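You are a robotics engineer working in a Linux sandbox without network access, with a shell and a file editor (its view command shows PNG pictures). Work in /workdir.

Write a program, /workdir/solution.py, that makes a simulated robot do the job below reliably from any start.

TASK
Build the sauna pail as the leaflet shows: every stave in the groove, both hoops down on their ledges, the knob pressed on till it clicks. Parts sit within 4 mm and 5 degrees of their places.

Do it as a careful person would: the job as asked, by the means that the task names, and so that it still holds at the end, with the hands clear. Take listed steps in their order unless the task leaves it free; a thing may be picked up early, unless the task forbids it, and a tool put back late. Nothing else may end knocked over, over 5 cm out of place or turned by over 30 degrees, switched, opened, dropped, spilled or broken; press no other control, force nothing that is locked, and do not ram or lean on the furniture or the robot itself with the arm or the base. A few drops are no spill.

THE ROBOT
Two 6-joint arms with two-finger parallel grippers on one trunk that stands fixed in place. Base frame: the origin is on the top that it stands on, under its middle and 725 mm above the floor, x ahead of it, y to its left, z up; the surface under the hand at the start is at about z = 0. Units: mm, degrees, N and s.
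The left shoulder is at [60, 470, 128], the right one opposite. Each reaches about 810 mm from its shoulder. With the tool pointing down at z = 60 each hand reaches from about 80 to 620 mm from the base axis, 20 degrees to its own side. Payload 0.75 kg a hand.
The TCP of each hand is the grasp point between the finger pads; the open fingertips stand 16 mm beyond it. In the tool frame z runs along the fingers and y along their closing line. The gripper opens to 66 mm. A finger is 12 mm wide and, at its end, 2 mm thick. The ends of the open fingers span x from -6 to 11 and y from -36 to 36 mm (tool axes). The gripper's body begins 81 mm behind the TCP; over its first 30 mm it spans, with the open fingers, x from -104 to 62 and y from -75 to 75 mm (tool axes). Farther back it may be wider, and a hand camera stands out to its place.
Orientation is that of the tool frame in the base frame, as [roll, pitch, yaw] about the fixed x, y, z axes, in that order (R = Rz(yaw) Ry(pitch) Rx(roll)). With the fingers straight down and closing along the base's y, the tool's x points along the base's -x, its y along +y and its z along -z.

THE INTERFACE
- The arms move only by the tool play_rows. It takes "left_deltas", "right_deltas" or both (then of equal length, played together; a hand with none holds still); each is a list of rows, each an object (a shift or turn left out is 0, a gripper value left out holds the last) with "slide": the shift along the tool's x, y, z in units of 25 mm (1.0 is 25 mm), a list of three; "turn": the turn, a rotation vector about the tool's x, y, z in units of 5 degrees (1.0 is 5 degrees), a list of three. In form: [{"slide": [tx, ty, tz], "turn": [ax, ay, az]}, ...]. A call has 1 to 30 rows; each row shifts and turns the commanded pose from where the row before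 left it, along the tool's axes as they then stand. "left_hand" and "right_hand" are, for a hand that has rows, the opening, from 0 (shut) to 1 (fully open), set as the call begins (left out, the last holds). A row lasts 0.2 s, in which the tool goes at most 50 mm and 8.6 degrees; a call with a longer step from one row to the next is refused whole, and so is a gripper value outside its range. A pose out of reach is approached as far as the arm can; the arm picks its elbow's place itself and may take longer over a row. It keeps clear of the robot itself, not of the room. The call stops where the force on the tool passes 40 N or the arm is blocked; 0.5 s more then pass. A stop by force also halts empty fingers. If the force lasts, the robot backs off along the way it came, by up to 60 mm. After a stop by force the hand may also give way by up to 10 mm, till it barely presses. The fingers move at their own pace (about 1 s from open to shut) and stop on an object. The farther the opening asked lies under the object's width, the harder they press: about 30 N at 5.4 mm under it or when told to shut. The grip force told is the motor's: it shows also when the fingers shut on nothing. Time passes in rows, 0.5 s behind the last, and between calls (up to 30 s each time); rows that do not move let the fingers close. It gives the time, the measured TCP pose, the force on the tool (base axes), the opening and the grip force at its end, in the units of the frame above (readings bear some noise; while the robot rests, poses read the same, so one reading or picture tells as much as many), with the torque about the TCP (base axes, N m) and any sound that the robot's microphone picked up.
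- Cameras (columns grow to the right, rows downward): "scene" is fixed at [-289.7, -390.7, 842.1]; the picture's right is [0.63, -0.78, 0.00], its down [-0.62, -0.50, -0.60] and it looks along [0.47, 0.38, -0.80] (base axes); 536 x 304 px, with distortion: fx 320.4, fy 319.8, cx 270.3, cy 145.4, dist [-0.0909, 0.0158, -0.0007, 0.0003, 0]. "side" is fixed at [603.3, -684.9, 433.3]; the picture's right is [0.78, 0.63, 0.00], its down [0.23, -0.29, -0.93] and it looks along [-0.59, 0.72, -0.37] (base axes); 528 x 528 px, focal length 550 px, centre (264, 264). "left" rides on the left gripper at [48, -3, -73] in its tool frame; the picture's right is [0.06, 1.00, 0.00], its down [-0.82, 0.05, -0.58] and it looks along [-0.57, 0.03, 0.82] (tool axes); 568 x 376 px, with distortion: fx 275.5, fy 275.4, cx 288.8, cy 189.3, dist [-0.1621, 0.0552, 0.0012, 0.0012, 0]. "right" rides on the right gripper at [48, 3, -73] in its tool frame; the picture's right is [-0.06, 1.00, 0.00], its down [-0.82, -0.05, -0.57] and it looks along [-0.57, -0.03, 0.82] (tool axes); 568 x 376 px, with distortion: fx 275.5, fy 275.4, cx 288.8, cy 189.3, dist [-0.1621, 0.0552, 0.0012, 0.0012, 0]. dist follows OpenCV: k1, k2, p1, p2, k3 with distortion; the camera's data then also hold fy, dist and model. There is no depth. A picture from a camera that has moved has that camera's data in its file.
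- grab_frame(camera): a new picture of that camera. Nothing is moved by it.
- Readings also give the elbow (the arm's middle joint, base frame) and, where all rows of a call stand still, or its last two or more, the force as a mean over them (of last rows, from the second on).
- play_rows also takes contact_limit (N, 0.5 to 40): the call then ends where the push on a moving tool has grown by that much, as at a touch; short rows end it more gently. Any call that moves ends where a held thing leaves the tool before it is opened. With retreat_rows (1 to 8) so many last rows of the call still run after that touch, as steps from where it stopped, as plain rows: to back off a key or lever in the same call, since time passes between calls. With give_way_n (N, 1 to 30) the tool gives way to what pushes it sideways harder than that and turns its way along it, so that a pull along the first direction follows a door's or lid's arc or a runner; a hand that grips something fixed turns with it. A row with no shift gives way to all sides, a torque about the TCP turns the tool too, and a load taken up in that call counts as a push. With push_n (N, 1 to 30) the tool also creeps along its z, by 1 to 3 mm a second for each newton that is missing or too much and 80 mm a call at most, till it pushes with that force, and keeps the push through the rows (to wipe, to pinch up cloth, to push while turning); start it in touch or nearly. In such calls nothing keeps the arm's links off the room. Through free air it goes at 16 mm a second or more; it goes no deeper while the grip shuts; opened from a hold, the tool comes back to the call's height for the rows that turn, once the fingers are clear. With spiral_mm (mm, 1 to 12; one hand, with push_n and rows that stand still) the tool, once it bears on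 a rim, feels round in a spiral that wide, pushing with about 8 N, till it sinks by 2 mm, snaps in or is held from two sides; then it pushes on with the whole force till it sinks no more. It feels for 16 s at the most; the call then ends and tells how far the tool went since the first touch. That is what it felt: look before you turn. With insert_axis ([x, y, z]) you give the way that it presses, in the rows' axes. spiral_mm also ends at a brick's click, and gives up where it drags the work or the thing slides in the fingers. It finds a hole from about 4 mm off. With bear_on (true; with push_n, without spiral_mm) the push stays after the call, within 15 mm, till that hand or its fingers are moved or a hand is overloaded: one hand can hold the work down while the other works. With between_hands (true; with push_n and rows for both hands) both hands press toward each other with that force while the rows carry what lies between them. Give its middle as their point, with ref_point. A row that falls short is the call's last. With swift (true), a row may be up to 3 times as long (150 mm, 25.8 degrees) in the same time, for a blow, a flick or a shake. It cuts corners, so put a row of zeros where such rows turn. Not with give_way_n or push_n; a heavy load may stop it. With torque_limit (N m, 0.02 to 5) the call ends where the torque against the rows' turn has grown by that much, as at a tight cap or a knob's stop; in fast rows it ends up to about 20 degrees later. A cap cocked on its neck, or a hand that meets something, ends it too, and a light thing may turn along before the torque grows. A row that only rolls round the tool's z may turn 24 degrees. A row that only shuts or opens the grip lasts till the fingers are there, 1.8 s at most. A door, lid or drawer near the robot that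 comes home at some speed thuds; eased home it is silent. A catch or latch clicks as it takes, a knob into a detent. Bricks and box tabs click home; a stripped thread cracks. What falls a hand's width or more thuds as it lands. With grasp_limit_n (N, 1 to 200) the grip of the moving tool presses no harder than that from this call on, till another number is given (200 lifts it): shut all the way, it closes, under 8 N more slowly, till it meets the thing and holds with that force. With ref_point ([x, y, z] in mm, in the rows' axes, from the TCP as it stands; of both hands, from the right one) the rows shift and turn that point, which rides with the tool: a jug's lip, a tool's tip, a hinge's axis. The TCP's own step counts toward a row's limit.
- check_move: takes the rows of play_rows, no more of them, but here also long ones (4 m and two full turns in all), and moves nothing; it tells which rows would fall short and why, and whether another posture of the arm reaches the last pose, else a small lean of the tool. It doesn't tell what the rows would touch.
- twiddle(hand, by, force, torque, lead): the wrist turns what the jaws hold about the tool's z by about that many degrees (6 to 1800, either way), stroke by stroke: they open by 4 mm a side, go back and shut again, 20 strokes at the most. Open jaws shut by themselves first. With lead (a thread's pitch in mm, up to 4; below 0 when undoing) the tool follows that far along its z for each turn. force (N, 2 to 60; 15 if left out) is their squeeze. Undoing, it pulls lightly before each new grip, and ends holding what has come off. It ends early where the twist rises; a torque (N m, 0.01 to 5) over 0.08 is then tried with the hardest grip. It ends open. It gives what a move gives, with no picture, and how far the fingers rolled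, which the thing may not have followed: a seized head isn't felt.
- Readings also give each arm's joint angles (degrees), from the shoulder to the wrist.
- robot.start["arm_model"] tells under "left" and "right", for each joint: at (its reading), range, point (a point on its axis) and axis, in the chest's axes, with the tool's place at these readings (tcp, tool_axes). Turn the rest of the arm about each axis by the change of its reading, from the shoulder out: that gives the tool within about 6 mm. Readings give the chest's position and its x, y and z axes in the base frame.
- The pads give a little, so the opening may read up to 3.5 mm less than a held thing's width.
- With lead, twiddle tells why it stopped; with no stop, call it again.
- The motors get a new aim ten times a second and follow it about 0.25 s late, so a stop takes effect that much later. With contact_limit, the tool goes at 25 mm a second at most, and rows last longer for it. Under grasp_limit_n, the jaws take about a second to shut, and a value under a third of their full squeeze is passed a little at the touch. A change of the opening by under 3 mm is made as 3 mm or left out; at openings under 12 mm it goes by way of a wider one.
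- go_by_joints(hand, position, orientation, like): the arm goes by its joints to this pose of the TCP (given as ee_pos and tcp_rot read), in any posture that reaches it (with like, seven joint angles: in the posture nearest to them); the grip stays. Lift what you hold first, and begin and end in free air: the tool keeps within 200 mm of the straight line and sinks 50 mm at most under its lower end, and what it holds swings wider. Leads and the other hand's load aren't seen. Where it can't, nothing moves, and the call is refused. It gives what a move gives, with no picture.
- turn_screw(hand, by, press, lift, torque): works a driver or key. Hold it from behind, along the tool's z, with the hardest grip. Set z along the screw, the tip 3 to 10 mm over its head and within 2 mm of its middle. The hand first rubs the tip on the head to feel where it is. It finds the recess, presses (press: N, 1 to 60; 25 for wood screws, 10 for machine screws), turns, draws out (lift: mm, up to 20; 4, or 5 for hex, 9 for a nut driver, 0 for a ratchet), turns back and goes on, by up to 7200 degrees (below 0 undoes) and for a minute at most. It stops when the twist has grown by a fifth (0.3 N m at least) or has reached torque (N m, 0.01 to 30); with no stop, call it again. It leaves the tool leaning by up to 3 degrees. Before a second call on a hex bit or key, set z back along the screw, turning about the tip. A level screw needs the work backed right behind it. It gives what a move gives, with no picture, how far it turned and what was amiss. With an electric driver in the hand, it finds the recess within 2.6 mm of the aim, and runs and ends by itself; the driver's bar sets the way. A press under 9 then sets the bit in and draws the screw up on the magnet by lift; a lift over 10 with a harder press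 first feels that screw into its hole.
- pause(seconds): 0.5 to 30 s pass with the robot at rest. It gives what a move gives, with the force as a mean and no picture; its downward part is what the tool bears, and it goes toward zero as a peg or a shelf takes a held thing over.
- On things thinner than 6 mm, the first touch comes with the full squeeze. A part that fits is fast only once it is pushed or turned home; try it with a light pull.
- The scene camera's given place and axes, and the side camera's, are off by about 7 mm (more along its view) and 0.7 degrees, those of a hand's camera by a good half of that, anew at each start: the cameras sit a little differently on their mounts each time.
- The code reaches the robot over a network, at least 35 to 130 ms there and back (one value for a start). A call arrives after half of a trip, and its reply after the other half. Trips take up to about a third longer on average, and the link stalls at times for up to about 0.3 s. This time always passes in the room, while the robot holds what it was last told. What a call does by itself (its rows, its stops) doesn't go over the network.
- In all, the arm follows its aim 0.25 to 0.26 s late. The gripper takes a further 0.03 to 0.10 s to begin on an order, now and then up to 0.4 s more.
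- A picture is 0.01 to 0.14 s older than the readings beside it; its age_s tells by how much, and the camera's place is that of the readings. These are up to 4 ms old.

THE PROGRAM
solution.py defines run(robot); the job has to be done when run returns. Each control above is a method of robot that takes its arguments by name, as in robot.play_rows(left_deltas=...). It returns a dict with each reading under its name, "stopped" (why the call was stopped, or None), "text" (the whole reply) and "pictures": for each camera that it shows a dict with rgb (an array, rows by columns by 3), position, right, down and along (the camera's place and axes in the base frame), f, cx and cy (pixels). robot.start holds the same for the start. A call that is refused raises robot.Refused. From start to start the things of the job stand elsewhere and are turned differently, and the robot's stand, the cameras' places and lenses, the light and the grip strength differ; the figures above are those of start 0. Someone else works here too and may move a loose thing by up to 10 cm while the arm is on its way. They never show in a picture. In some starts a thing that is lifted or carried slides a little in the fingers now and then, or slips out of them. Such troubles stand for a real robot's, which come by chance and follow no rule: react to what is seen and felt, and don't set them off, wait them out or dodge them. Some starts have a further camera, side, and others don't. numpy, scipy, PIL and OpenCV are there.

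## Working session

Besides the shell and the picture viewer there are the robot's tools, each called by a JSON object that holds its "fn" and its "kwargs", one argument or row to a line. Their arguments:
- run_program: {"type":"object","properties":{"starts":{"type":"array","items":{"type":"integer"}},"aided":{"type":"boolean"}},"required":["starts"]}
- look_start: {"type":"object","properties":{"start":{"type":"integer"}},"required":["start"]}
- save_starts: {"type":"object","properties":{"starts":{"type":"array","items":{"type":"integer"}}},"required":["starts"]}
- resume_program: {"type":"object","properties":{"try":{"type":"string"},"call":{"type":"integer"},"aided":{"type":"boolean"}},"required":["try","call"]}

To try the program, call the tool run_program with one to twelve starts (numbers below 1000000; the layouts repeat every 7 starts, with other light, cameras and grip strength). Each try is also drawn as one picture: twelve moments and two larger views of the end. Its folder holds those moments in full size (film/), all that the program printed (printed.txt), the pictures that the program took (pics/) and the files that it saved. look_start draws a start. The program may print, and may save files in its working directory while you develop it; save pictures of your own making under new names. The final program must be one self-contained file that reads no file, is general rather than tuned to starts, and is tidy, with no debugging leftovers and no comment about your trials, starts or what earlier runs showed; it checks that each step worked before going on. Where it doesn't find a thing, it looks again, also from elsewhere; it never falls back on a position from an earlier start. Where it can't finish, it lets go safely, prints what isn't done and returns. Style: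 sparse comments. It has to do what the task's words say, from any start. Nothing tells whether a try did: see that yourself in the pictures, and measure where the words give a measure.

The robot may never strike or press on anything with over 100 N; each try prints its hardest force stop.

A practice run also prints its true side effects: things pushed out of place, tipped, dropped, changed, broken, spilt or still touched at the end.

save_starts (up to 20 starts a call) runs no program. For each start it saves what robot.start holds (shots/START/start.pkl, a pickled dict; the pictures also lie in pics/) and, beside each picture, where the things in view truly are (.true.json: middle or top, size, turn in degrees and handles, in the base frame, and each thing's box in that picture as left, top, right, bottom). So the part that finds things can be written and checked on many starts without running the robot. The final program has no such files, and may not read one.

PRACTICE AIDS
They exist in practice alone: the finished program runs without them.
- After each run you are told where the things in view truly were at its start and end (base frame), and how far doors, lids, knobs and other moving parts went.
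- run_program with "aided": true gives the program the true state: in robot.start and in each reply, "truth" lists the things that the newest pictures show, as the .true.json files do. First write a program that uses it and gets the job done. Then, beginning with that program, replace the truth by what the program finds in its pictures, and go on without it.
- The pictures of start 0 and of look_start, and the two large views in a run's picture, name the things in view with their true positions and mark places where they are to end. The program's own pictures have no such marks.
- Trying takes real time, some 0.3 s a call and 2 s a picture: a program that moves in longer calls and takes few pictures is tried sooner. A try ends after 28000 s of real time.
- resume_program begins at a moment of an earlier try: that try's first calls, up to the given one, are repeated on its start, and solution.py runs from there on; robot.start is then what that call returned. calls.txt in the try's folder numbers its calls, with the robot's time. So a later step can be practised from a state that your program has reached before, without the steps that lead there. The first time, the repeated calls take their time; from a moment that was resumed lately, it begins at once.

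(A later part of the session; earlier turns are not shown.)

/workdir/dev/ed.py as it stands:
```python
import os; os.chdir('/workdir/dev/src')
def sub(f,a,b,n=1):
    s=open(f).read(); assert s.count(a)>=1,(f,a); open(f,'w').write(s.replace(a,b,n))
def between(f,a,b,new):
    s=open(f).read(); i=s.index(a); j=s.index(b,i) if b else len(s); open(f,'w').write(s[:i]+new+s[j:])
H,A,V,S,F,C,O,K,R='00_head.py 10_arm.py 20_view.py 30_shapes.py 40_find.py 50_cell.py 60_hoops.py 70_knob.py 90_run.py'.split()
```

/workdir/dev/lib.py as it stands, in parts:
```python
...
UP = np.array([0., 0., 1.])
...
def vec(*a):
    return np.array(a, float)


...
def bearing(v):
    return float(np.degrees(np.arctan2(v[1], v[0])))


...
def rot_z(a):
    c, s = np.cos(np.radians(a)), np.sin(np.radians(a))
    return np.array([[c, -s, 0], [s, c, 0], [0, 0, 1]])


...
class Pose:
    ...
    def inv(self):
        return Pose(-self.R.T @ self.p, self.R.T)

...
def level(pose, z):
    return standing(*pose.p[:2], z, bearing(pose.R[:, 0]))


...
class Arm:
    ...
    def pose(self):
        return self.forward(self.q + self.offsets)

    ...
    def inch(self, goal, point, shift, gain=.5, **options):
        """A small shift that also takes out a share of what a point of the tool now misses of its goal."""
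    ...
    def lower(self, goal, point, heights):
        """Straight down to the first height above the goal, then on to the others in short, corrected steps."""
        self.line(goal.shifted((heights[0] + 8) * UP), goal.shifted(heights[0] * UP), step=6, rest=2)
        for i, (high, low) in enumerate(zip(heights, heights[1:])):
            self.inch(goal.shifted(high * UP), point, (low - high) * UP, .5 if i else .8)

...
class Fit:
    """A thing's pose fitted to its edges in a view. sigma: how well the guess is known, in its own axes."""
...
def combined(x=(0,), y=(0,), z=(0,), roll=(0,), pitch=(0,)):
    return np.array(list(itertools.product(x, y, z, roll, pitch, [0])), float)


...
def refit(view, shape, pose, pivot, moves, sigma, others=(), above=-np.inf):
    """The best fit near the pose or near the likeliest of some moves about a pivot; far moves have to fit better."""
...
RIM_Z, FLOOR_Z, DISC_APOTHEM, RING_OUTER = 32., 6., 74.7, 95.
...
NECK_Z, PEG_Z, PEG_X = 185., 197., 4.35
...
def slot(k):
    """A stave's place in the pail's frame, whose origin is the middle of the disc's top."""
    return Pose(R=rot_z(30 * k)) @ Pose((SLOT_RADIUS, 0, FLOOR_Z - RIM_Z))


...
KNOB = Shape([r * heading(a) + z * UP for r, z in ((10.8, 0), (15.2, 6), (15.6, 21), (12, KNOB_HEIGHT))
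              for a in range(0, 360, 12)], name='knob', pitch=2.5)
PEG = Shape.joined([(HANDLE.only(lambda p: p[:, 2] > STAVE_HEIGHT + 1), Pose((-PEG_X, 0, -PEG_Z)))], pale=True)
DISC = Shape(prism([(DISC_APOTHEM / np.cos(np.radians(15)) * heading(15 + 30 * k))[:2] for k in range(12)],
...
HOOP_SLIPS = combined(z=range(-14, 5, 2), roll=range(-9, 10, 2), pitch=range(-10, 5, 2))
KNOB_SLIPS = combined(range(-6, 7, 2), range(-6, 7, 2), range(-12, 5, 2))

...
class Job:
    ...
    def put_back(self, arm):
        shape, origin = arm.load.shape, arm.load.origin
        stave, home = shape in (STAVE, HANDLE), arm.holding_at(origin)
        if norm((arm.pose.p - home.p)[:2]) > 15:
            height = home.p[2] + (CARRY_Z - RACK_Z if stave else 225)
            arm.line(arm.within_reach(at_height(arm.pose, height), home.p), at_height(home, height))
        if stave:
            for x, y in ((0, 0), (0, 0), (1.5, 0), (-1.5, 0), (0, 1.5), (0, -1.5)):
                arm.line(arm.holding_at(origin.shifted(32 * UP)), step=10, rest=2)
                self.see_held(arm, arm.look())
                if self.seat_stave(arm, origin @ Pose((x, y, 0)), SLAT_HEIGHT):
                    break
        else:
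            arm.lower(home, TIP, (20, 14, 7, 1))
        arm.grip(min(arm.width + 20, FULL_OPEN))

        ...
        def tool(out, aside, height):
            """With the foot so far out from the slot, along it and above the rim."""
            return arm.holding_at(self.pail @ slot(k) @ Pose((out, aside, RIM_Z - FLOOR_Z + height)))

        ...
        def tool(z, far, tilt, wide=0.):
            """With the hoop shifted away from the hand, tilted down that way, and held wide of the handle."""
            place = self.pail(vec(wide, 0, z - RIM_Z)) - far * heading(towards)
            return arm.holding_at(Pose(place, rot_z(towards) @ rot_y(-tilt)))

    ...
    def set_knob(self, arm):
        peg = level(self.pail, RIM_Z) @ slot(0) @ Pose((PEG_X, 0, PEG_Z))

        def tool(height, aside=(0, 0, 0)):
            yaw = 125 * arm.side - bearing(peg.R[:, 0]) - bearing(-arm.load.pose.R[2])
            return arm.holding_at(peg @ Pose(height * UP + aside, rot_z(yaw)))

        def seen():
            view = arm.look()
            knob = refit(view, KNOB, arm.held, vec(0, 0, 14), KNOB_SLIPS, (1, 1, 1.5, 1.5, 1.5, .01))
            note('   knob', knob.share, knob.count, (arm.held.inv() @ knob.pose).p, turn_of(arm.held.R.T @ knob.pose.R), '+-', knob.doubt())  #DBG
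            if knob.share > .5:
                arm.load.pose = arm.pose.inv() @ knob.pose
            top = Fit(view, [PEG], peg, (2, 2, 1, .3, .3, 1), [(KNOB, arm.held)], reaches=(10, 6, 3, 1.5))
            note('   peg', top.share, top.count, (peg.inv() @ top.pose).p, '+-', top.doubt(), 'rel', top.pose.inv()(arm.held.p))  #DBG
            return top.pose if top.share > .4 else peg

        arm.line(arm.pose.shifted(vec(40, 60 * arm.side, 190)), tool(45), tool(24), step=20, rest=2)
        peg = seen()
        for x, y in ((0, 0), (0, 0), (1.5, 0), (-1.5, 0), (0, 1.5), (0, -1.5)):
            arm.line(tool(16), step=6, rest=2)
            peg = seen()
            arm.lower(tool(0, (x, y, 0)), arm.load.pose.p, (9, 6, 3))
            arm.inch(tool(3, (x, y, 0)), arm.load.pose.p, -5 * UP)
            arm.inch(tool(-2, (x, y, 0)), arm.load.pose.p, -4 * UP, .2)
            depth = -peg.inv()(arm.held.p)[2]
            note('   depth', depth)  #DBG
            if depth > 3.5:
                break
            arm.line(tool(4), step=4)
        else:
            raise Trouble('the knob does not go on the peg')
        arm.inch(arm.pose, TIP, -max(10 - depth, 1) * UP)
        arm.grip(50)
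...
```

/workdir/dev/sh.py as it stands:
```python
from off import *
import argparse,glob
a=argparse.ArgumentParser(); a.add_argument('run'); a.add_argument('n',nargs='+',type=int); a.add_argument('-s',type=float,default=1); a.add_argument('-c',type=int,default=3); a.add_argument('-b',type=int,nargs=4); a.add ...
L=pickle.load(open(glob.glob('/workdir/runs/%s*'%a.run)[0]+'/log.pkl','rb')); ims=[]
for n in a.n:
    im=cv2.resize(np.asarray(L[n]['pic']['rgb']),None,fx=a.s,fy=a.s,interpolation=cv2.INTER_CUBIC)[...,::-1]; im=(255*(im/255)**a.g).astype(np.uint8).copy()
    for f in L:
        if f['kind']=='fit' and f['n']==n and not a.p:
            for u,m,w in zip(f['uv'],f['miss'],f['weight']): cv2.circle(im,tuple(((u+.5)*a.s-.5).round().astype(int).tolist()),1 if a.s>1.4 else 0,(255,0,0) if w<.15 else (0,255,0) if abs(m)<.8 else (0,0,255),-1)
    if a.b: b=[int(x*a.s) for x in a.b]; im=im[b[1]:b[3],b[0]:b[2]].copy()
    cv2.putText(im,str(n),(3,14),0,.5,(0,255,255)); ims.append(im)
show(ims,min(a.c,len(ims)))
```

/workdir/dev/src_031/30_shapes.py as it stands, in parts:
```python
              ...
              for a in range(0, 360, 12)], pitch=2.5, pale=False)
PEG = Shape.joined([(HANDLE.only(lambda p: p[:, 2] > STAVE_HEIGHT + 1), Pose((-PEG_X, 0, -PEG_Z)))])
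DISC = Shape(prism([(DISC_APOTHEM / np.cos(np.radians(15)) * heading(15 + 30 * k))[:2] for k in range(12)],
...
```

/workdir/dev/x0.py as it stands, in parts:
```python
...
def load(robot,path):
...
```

View /workdir/pics/m.png

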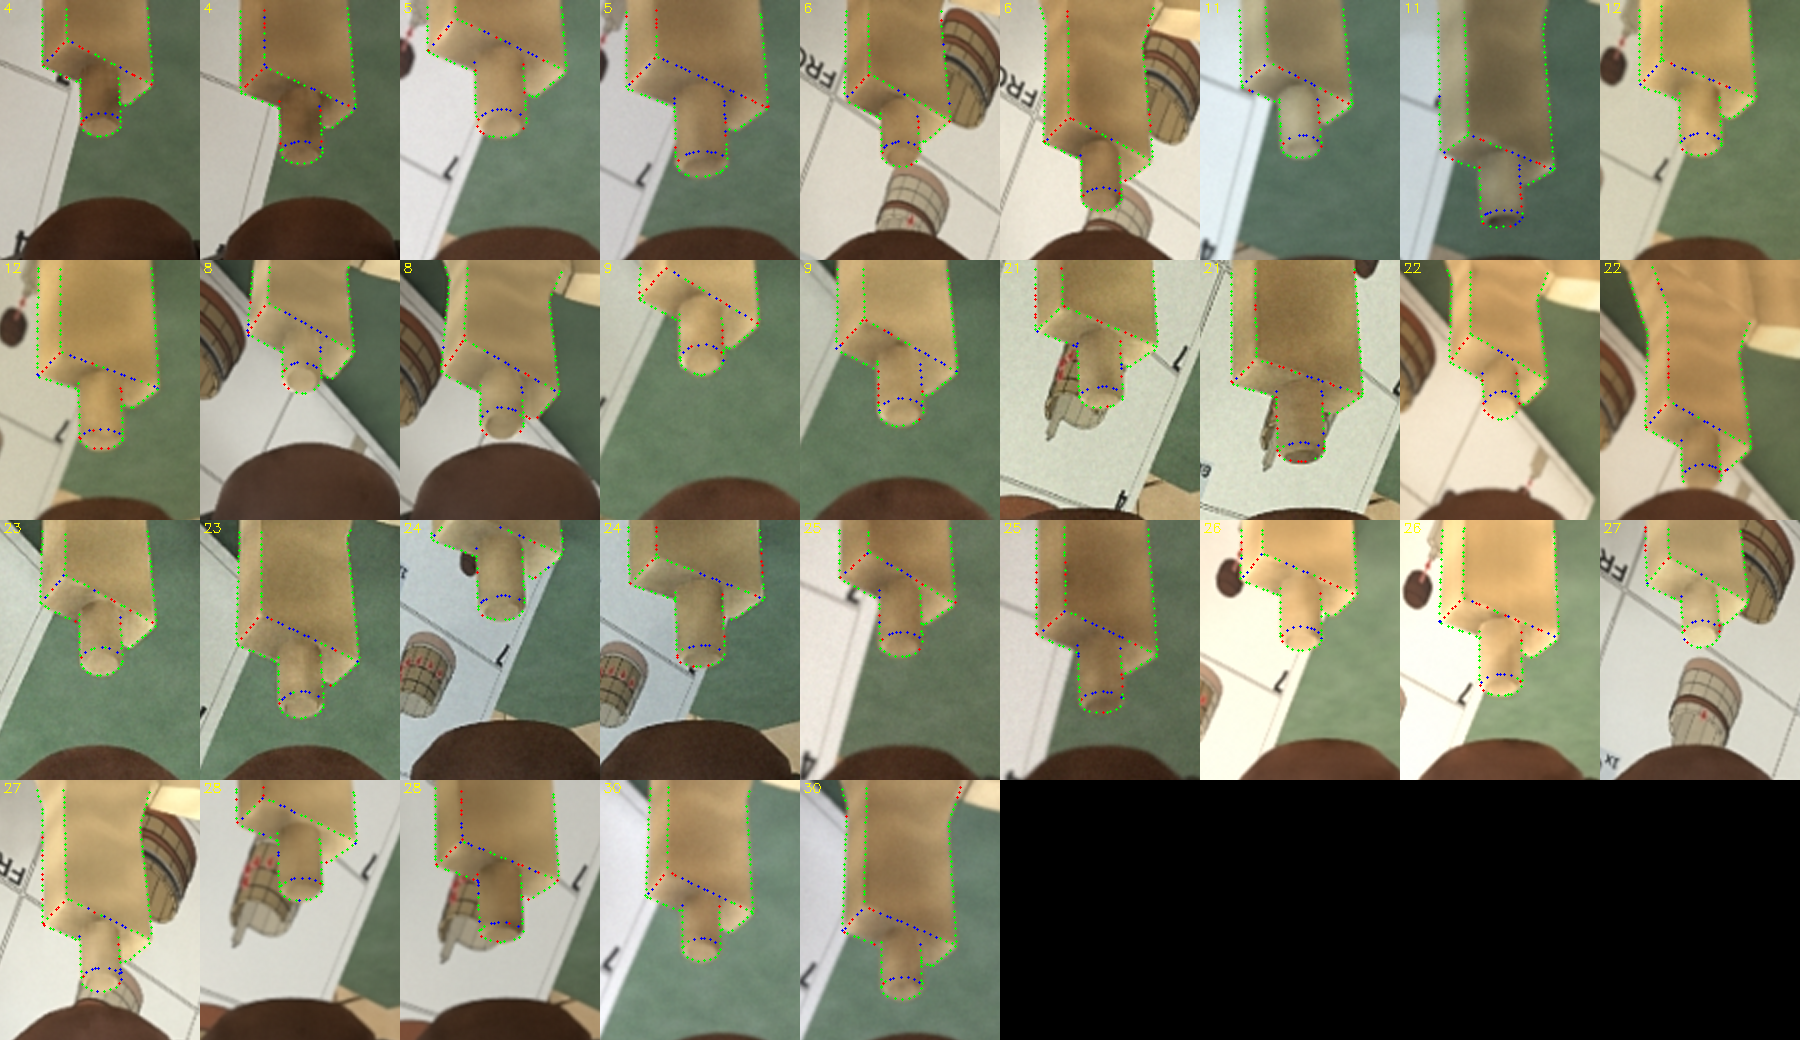

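```bash
cd /workdir/dev; python3 - <<'E'
from ed import *
sub(S,"Pose((-PEG_X, 0, -PEG_Z)))], pale=True)","Pose((-PEG_X, 0, -PEG_Z)))])")
sub(S,"name='knob', pitch=2.5)","name='knob', pitch=1.2)")
sub(C,"KNOB_SLIPS = ","PEG_SHIFTS = combined(range(-9, 10), range(-9, 10), (-2, 0, 2))\nKNOB_SLIPS = ")
sub(K,"top = Fit(view, [PEG], peg, (2, 2, 1, .3, .3, 1), [(KNOB, arm.held)], reaches=(10, 6, 3, 1.5))","top = refit(view, PEG, nominal, vec(0, 0, 0), PEG_SHIFTS, (3, 3, .7, .4, .4, 1.2), [(KNOB, arm.held)])")
sub(K,"        peg = level(self.pail, RIM_Z) @ slot(0) @ Pose((PEG_X, 0, PEG_Z))\n","        peg = nominal = level(self.pail, RIM_Z) @ slot(0) @ Pose((PEG_X, 0, PEG_Z))\n")
sub(K,"(peg.inv() @ top.pose).p,","(nominal.inv() @ top.pose).p,")
sub(K,'''        for x, y in ((0, 0), (0, 0), (1.5, 0), (-1.5, 0), (0, 1.5), (0, -1.5)):
''','''        for along, across in ((0, 0), (0, 0), (1.8, 0), (-1.8, 0), (0, 1.5), (0, -1.5), (3.5, 0), (-3.5, 0)):
''')
sub(K,'''            arm.lower(tool(0, (x, y, 0)), arm.load.pose.p, (9, 6, 3))
            arm.inch(tool(3, (x, y, 0)), arm.load.pose.p, -5 * UP)
            arm.inch(tool(-2, (x, y, 0)), arm.load.pose.p, -4 * UP, .2)
''','''            aside = rot_z(bearing(peg.inv()(arm.pose(arm.mount.p)))) @ vec(along, across, 0)
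            arm.lower(tool(0, aside), arm.load.pose.p, (9, 6, 3))
            arm.inch(tool(3, aside), arm.load.pose.p, -5 * UP)
            arm.inch(tool(-2, aside), arm.load.pose.p, -4 * UP, .2)
''')
E
awk '/scene hoop/,0' ../runs/037_start29/notes.txt | grep -v "inch" | cut -c1-200 | head -42
```

```text
scene hoop [ 84.24 186.38   9.  ] 0.30345356
   pic 904 left call 389
   hoop copper hoop 0.3129872 0.93 167 [ 71.91 191.62  -3.93] [-0.07 -0.03  0.  ]
== hoop (0.0, 1, 0) 0.00 90
   pic 909 left call 391
   near 0.03 2 69 [-1.42 -0.06  0.01]
   TROUBLE the copper hoop is not where it was
   scene 919
scene hoop [110.24 134.38   9.  ] 0.28357053
   pic 923 left call 397
   hoop copper hoop 0.30523825 0.86 157 [ 96.95 137.64  -4.1 ] [-0.1  -0.01  0.  ]
== hoop (1.0, -1, 0) 10.00 90
   pic 928 left call 399
   near 0.51 35 69 [-0.4  -3.88  0.15]
   !! left ['stopped in row 2 (left hand): the force on the tool passed its limit at 54 N (the readings are from after the stop); the commanded pose is now the measured one']
   tip [183.02 145.91  15.41]
   width 2.40
   pic 944 left call 406
   lifted 0.73 27 0.88 [ 1.41 -8.58 -0.13]
   !! left ['stopped in row 5 (left hand): the held thing left the tool; the commanded pose is now the measured one']
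   TROUBLE the copper hoop slipped out of the left hand
   pic 959 left call 413
   wall 0.78 181 [236.49 -16.3  133.89] [ 0.12  0.07 16.84] +- [0.14 0.39 0.26]
   on pail 0.30 60 [  1.97  -3.76 117.08] tilt [-0.92  0.05] +- [0.75 1.02 0.83]
   scene 971
scene hoop [136.24 136.38   9.  ] 0.20337796
   pic 975 left call 420
   hoop copper hoop 0.2748505 0.79 130 [114.2  132.62   1.32] [ 0.02 -0.05 -0.  ]
== hoop (1.0, -1, 0) 10.00 90
   pic 980 left call 422
   near 0.35 28 81 [-3.25  0.97 -0.42]
   !! left ['stopped in row 2 (left hand): the force on the tool passed its limit at 47 N (the readings are from after the stop); the commanded pose is now the measured one']
   !! left ['stopped in row 3 (left hand): the force on the tool passed its limit at 47 N (the readings are from after the stop); the commanded pose is now the measured one']
   tip [202.08 144.14  25.71]
   width 2.40
   pic 996 left call 429
   lifted 0.71 27 4.32 [ -5.99 -10.96   0.33]
   !! left ['stopped in row 5 (left hand): the held thing left the tool; the commanded pose is now the measured one']
   TROUBLE the copper hoop slipped out of the left hand
   pic 1011 left call 436
   wall 0.87 201 [236.57 -16.09 133.85] [ 0.15  0.03 17.11] +- [0.14 0.37 0.25]
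   on pail 0.29 59 [  1.65  -3.83 122.75] tilt [-0.93  3.38] +- [0.73 1.03 1.04]
```

```bash
cd /workdir/dev; python3 sh.py 037_start29 923 928 944 975 -c 4 -s .85
```

```text
(no output)
```

View /workdir/pics/m.png

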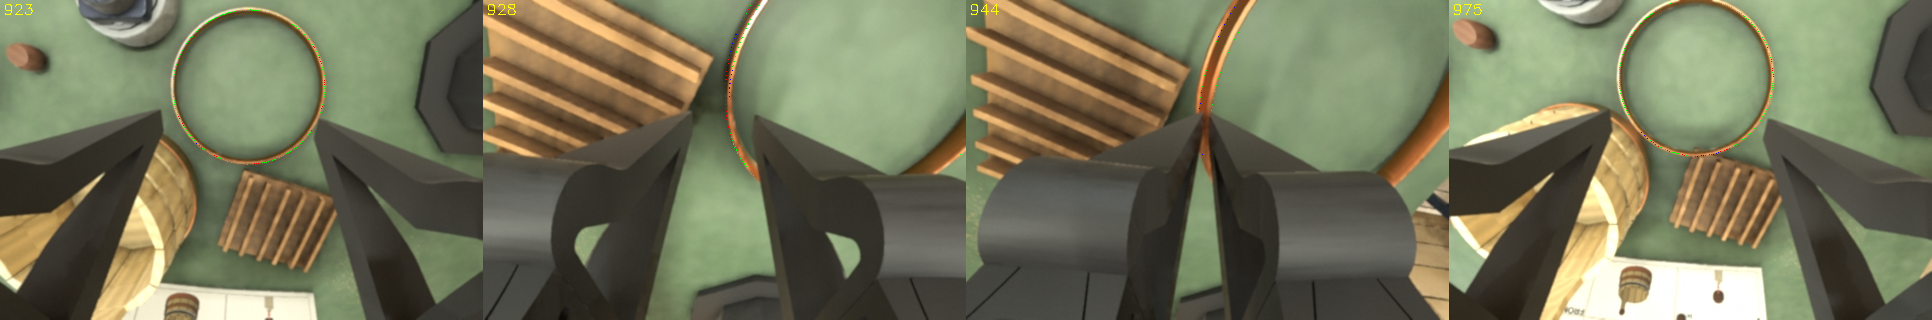

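```bash
cd /workdir/dev; wc -l src/*.py; cat src/00_head.py src/10_arm.py
```

```text
  120 src/00_head.py
  240 src/10_arm.py
  249 src/20_view.py
   79 src/30_shapes.py
  167 src/40_find.py
  399 src/50_cell.py
  192 src/60_hoops.py
  114 src/70_knob.py
   37 src/90_run.py
 1597 total
"""Builds the sauna pail: handle stave, eleven staves, copper hoop, black hoop, knob."""
import copy
import itertools
import pickle  #DBG

import cv2
import numpy as np
from scipy.spatial import ConvexHull
from scipy.spatial.transform import Rotation

np.set_printoptions(precision=2, suppress=True, linewidth=200)  #DBG
LOG = []  #DBG
NOTES = []  #DBG
CALLS = [0]  #DBG
def note(*a): NOTES.append(' '.join('%.2f' % x if isinstance(x, float) else str(x) for x in a))  #DBG


class Trouble(Exception):
    """A step that did not work."""


# ---------------------------------------------------------------- geometry

UP = np.array([0., 0., 1.])
DOWN = np.diag([-1., 1., -1.])


def vec(*a):
    return np.array(a, float)


def norm(v):
    return float(np.linalg.norm(v))


def unit(v):
    return v / np.linalg.norm(v, axis=-1, keepdims=True)


def heading(a):
    return vec(np.cos(np.radians(a)), np.sin(np.radians(a)), 0)


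def bearing(v):
    return float(np.degrees(np.arctan2(v[1], v[0])))


def wrap(a, period=360.):
    return (a + period / 2) % period - period / 2


def rot_x(a):
    c, s = np.cos(np.radians(a)), np.sin(np.radians(a))
    return np.array([[1, 0, 0], [0, c, -s], [0, s, c]])


def rot_y(a):
    c, s = np.cos(np.radians(a)), np.sin(np.radians(a))
    return np.array([[c, 0, s], [0, 1, 0], [-s, 0, c]])


def rot_z(a):
    c, s = np.cos(np.radians(a)), np.sin(np.radians(a))
    return np.array([[c, -s, 0], [s, c, 0], [0, 0, 1]])


def rot_of(v):
    return cv2.Rodrigues(np.radians(np.asarray(v, float)))[0]


def turn_of(R):
    return np.degrees(Rotation.from_matrix(R).as_rotvec())


class Pose:
    def __init__(self, p=(0, 0, 0), R=np.eye(3)):
        self.p, self.R = np.array(p, float), R

    def __matmul__(self, other):
        return Pose(self(other.p), self.R @ other.R)

    def __call__(self, points):
        return np.asarray(points) @ self.R.T + self.p

    def inv(self):
        return Pose(-self.R.T @ self.p, self.R.T)

    def shifted(self, d):
        return Pose(self.p + d, self.R)

    def nudged(self, x):
        """Shifted by x[:3] and turned by x[3:], both in its own axes."""
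        return self @ Pose(x[:3], rot_of(x[3:6]))

    def towards(self, other, t):
        return Pose(self.p + t * (other.p - self.p), self.R @ rot_of(t * turn_of(self.R.T @ other.R)))

    def gap(self, other):
        return norm(other.p - self.p), norm(turn_of(self.R.T @ other.R))


def standing(x, y, z, yaw):
    return Pose((x, y, z), rot_z(yaw))


def at_height(pose, z):
    return pose.shifted((z - pose.p[2]) * UP)


def level(pose, z):
    return standing(*pose.p[:2], z, bearing(pose.R[:, 0]))


def slant(pose):
    return float(np.degrees(np.arccos(min(pose.R[2, 2], 1))))


def leaning(towards, tilt, yaw):
    """The tool's axes: turned by yaw from straight down, then with the wrist tipped toward a bearing."""
    return rot_of(tilt * heading(towards + 90)) @ rot_z(yaw) @ DOWN


# ---------------------------------------------------------------- arms

UPPER_ARM, FOREARM, HAND = vec(59.55, 0, 300), 300., 199.8
JOINT_LOW = vec(-60, -100, 26, -170, 5, -171)
JOINT_HIGH = vec(76.0, 66, 174, 170, 122, 171)  # farther in, the waist meets the robot's body
FULL_OPEN = 66.
TIP = vec(3, 0, 16)


class Load:
    """What a hand holds: its pose in the tool's frame, where it was taken, and the least opening that it fills."""

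    def __init__(self, shape, pose, origin, width):
        self.shape, self.pose, self.origin, self.width = shape, pose, origin, width


class Arm:
    """One arm. Poses are true ones: the joint readings plus the calibrated offsets."""

    def __init__(self, robot, name):
        self.robot, self.name = robot, name
        self.side = 1 if name == 'left' else -1
        start = robot.start
        self.shoulder = vec(*start['arm_model'][name]['point'][1]) + vec(*start['chest position'])
        self.offsets = np.zeros(6)
        self.opening, self.load, self.clicked = FULL_OPEN, None, False
        self.read(start)
        self.command = self.reading
        self.stated_mount = self.reading.inv() @ picture_pose(start['pictures'][name])
        self.mount = self.stated_mount

    def forward(self, q, jacobian=False):
        s = -self.side
        waist = rot_z(s * q[0])
        elbow = self.shoulder + waist @ rot_y(q[1]) @ UPPER_ARM
        fore = waist @ rot_y(q[1] + q[2])
        wrist = elbow + FOREARM * fore[:, 2]
        hand = fore @ rot_z(s * q[3]) @ rot_y(q[4])
        pose = Pose(wrist + HAND * hand[:, 2], hand @ rot_z(s * q[5]))
        if not jacobian:
            return pose
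        axes = np.array([s * UP, waist[:, 1], waist[:, 1], s * fore[:, 2], hand[:, 1], s * hand[:, 2]])
        levers = pose.p - np.array([self.shoulder, self.shoulder, elbow, wrist, wrist, wrist])
        return pose, np.vstack([np.radians(np.cross(axes, levers)).T, axes.T])

    def inverse(self, pose):
        s = -self.side
        w = pose.p - HAND * pose.R[:, 2] - self.shoulder
        upper, lean = norm(UPPER_ARM), np.degrees(np.arctan2(UPPER_ARM[0], UPPER_ARM[2]))
        bend = np.arccos(np.clip((w @ w - upper ** 2 - FOREARM ** 2) / (2 * upper * FOREARM), -1, 1))
        shoulder = np.degrees(np.arctan2(norm(w[:2]), w[2])
                              - np.arctan2(FOREARM * np.sin(bend), upper + FOREARM * np.cos(bend))) - lean
        elbow = np.degrees(bend) + lean
        M = (rot_z(bearing(w)) @ rot_y(shoulder + elbow)).T @ pose.R
        return vec(s * bearing(w), shoulder, elbow, s * bearing(M[:2, 2]),
                   np.degrees(np.arccos(np.clip(M[2, 2], -1, 1))), s * bearing((-M[2, 0], M[2, 1])))

    def joints_for(self, pose):
        return self.inverse(pose) - self.offsets

    def slack(self, pose):
        """Degrees left to the nearest joint limit; below 0 where the pose is out of reach."""
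        q = self.joints_for(pose)
        return float(min((q - JOINT_LOW).min(), (JOINT_HIGH - q).min()))

    @property
    def pose(self):
        return self.forward(self.q + self.offsets)

    def read(self, reply):
        key = self.name + '_'
        self.reply = reply  #DBG
        self.reading = Pose(reply[key + 'ee_pos'],
                            Rotation.from_euler('xyz', reply[key + 'tcp_rot'], degrees=True).as_matrix())
        self.width = reply[key + 'width']
        self.force = vec(*reply.get(key + 'mean force', reply[key + 'force']))
        q = vec(*reply[key + 'joint angles'])[[0, 1, 3, 4, 5, 6]]
        pose, J = self.forward(q, True)
        miss = np.r_[self.reading.p - pose.p, turn_of(self.reading.R @ pose.R.T), np.zeros(6)]
        weight = np.r_[[.5] * 3, [1.] * 9]
        self.q = q + np.linalg.lstsq(np.vstack([J, np.eye(6)]) * weight[:, None], miss * weight, rcond=None)[0]

    @staticmethod
    def lags(q):
        """How far friction and weight leave each joint from its command, moving up and moving down in angle."""
        load = np.sin(np.radians(q[1] + 11))
        return vec(-.14, .55 * load - .1, .15, -.1, -.28, -.18), vec(.15, 1.4 * load + 1.55, .8, .11, .05, .17)

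    def commands_for(self, path):
        """Commanded poses that make the joints follow the path in spite of their friction."""
        held = self.inverse(self.command)
        rising, falling = self.lags(self.q)
        lag = np.clip(self.q - held, rising - .3, falling + .3)
        at, commands = self.q, []
        for i, q in enumerate(path):
            step = q - at
            rising, falling = self.lags(q)
            lag = np.where(step > .04, rising, np.where(step < -.04, falling, lag))
            if i == 0 and abs(at - lag - held).max() > .8:
                commands.append(at - lag)
            at = np.where(abs(step) > .04, q, at)
            commands.append(at - lag)
        return [self.forward(np.minimum(q, JOINT_HIGH + .5)) for q in commands]

    def rows_to(self, commands):
        """Rows in the steps that the robot rounds them to, each with the commanded pose it leads to."""
        rows, last = [], self.command
        for goal in commands:
            shift, turn = last.gap(goal)
            parts, begin = int(max(shift / 48, turn / 8.3)) + 1, last
            for i in range(1, parts + 1):
                delta = last.inv() @ begin.towards(goal, i / parts)
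                step = np.r_[delta.p.round(1), turn_of(delta.R).round(2)]
                last = last.nudged(step)
                rows.append(({'slide': (step[:3] / 25).tolist(), 'turn': (step[3:] / 5).tolist()}, last))
        return rows

    def take(self, reply, command):
        """Takes in a reply. Returns whether the rows ran to their end."""
        self.read(reply)
        short = any(line.startswith(self.name + ' hand out of reach') for line in reply['text'].split('\n'))
        done = not (reply['stopped'] or short)
        self.command = command if done else self.reading
        LOG.append(dict(kind='move', h=self.name, q=self.q, rep={k: v for k, v in reply.items() if k not in ('pictures', 'truth')}, cmd=(command.p, command.R)))  #DBG
        if not done: note('   !!', self.name, [l for l in reply['text'].split('\n') if 'stopped' in l or 'reach' in l])  #DBG
        self.clicked |= 'snap' in reply['text'] or 'click' in reply['text']
        if self.load and self.width < self.load.width:
            name, self.load = self.load.shape.name, None
            raise Trouble(f'the {name} slipped out of the {self.name} hand')
        return done

    def send(self, commands, rest=1, opening=None, **options):
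        rows = self.rows_to(commands + [commands[-1]] * rest)
        if opening is not None:
            self.opening = opening
        options[self.name + '_hand'] = self.opening / FULL_OPEN
        for i in range(0, len(rows), 30):
            part = rows[i:i + 30]
            reply = self.robot.play_rows(**{self.name + '_deltas': [row for row, _ in part]}, **options)
            if not self.take(reply, part[-1][1]):
                return False
        return True

    def jump(self, goal):
        """By the robot's own planner, after which the commanded pose is known exactly."""
        q = self.joints_for(goal)
        command = self.forward(q)
        reply = self.robot.go_by_joints(
            hand=self.name, position=command.p.tolist(), like=np.insert(q, 2, 0).tolist(),
            orientation=Rotation.from_matrix(command.R).as_euler('xyz', degrees=True).tolist())
        return self.take(reply, command)

    def path(self, goals, step=20.):
        """Joint angles along straight lines through the goals, rolling the way round that the wrist allows."""
        last, path = self.pose, []
        for goal in goals:
            change = self.joints_for(goal) - self.joints_for(last)
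            roll = self.side * (change[5] - change[0])
            unrolled = Pose(goal.p, rot_z(-roll) @ goal.R)
            shift, turn = last.gap(unrolled)
            n = int(max(shift / step, (turn + abs(roll)) / min(7., step / 2))) + 1
            for t in np.arange(1, n + 1) / n:
                between = last.towards(unrolled, t)
                path.append(self.joints_for(Pose(between.p, rot_z(t * roll) @ between.R)))
            last = goal
        return path

    def line(self, *goals, step=20., **options):
        path = self.path(goals, step)
        if min(min((q - JOINT_LOW).min(), (JOINT_HIGH - q).min()) for q in path) < -1: note('   !! path beyond limits', np.min(path, 0), np.max(path, 0))  #DBG
        if not self.send(self.commands_for(path), **options) and self.pose.gap(goals[-1])[0] > 25:
            raise Trouble(f'the {self.name} arm was stopped on its way')

    def within_reach(self, pose, toward, slack=2.):
        """The pose, drawn level toward a point as far as needed."""
        way = (toward - pose.p) * (1, 1, 0)
        poses = [pose.shifted(t * way) for t in np.linspace(0, 1, 60)]
        return next((pose for pose in poses if self.slack(pose) > slack), poses[-1])

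    def grip(self, opening):
        self.load = None
        self.send([self.command], rest=5, opening=opening)

    def grasp(self, shape, thing, low, high):
        """Shuts on a thing at this pose; it has to leave an opening between low and high."""
        opening, pose = self.opening, self.pose.inv() @ thing
        self.grip(0)
        note('   width', self.width)  #DBG
        if not low < self.width < high:
            self.grip(opening)
            raise Trouble(f'the {self.name} hand missed the {shape.name}')
        self.load = Load(shape, pose, thing, low)

    def holding_at(self, thing):
        return thing @ self.load.pose.inv()

    @property
    def held(self):
        return self.pose @ self.load.pose

    def inch(self, goal, point, shift, gain=.5, **options):
        """A small shift that also takes out a share of what a point of the tool now misses of its goal."""
        miss = goal(point) - self.pose(point)
        sweep = np.radians(-self.side * np.cross(UP, self.pose(point) - self.shoulder))  # per degree of the waist
        sideways = miss @ unit(sweep)
        rising, falling = self.lags(self.q)
        play = self.q[0] - self.inverse(self.command)[0] - (rising if sideways > 0 else falling)[0]
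        play *= .7 * (abs(sideways) > .35 and abs(play) > .08)
        done = self.send([self.command.shifted(shift + gain * miss + play * sweep)], rest=2, **options)
        note('     inch', shift, '->', self.pose(point) - goal(point) - shift, turn_of(self.pose.R @ goal.R.T))  #DBG
        return done

    def lower(self, goal, point, heights):
        """Straight down to the first height above the goal, then on to the others in short, corrected steps."""
        self.line(goal.shifted((heights[0] + 8) * UP), goal.shifted(heights[0] * UP), step=6, rest=2)
        for i, (high, low) in enumerate(zip(heights, heights[1:])):
            self.inch(goal.shifted(high * UP), point, (low - high) * UP, .5 if i else .8)

    def press(self, depth, force, step=3., drift=vec(0, 0, 0)):
        """Down by at most the depth, till something clicks or bears the force."""
        start, free, self.clicked = self.pose(TIP), self.force, False
        for i in range(30):
            miss = start + i * drift - self.pose(TIP)
            note('     press', self.pose(TIP), self.force - free, self.command.p - self.pose.p)  #DBG
            if self.clicked or (self.force - free)[2] > force or miss[2] > depth:
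                break
            if not self.send([self.command.shifted(np.clip(.3 * miss, -1, 1) * (1, 1, 0) + drift - step * UP)], rest=2):
                break

    def look(self):
        picture = self.robot.grab_frame(camera=self.name)['pictures'][self.name]
        view = View(picture)
        self.q = view.q = self.inverse(view.pose @ self.stated_mount.inv())
        view.pose = self.pose @ self.mount
        view.fingers = [(FINGERS[s], self.pose @ Pose((0, s * self.width / 2, 0))) for s in (1, -1)]
        LOG.append(dict(kind='pic', h=self.name, pic=picture, q=view.q, width=self.width, pose=(view.pose.p, view.pose.R), off=self.offsets, mount=(self.mount.p, self.mount.R), smount=(self.stated_mount.p, self.stated_mount.R), n=len(NOTES)))  #DBG
        view.n = len(LOG) - 1; note('   pic', len(LOG) - 1, self.name, 'call', CALLS[0])  #DBG
        return view
```

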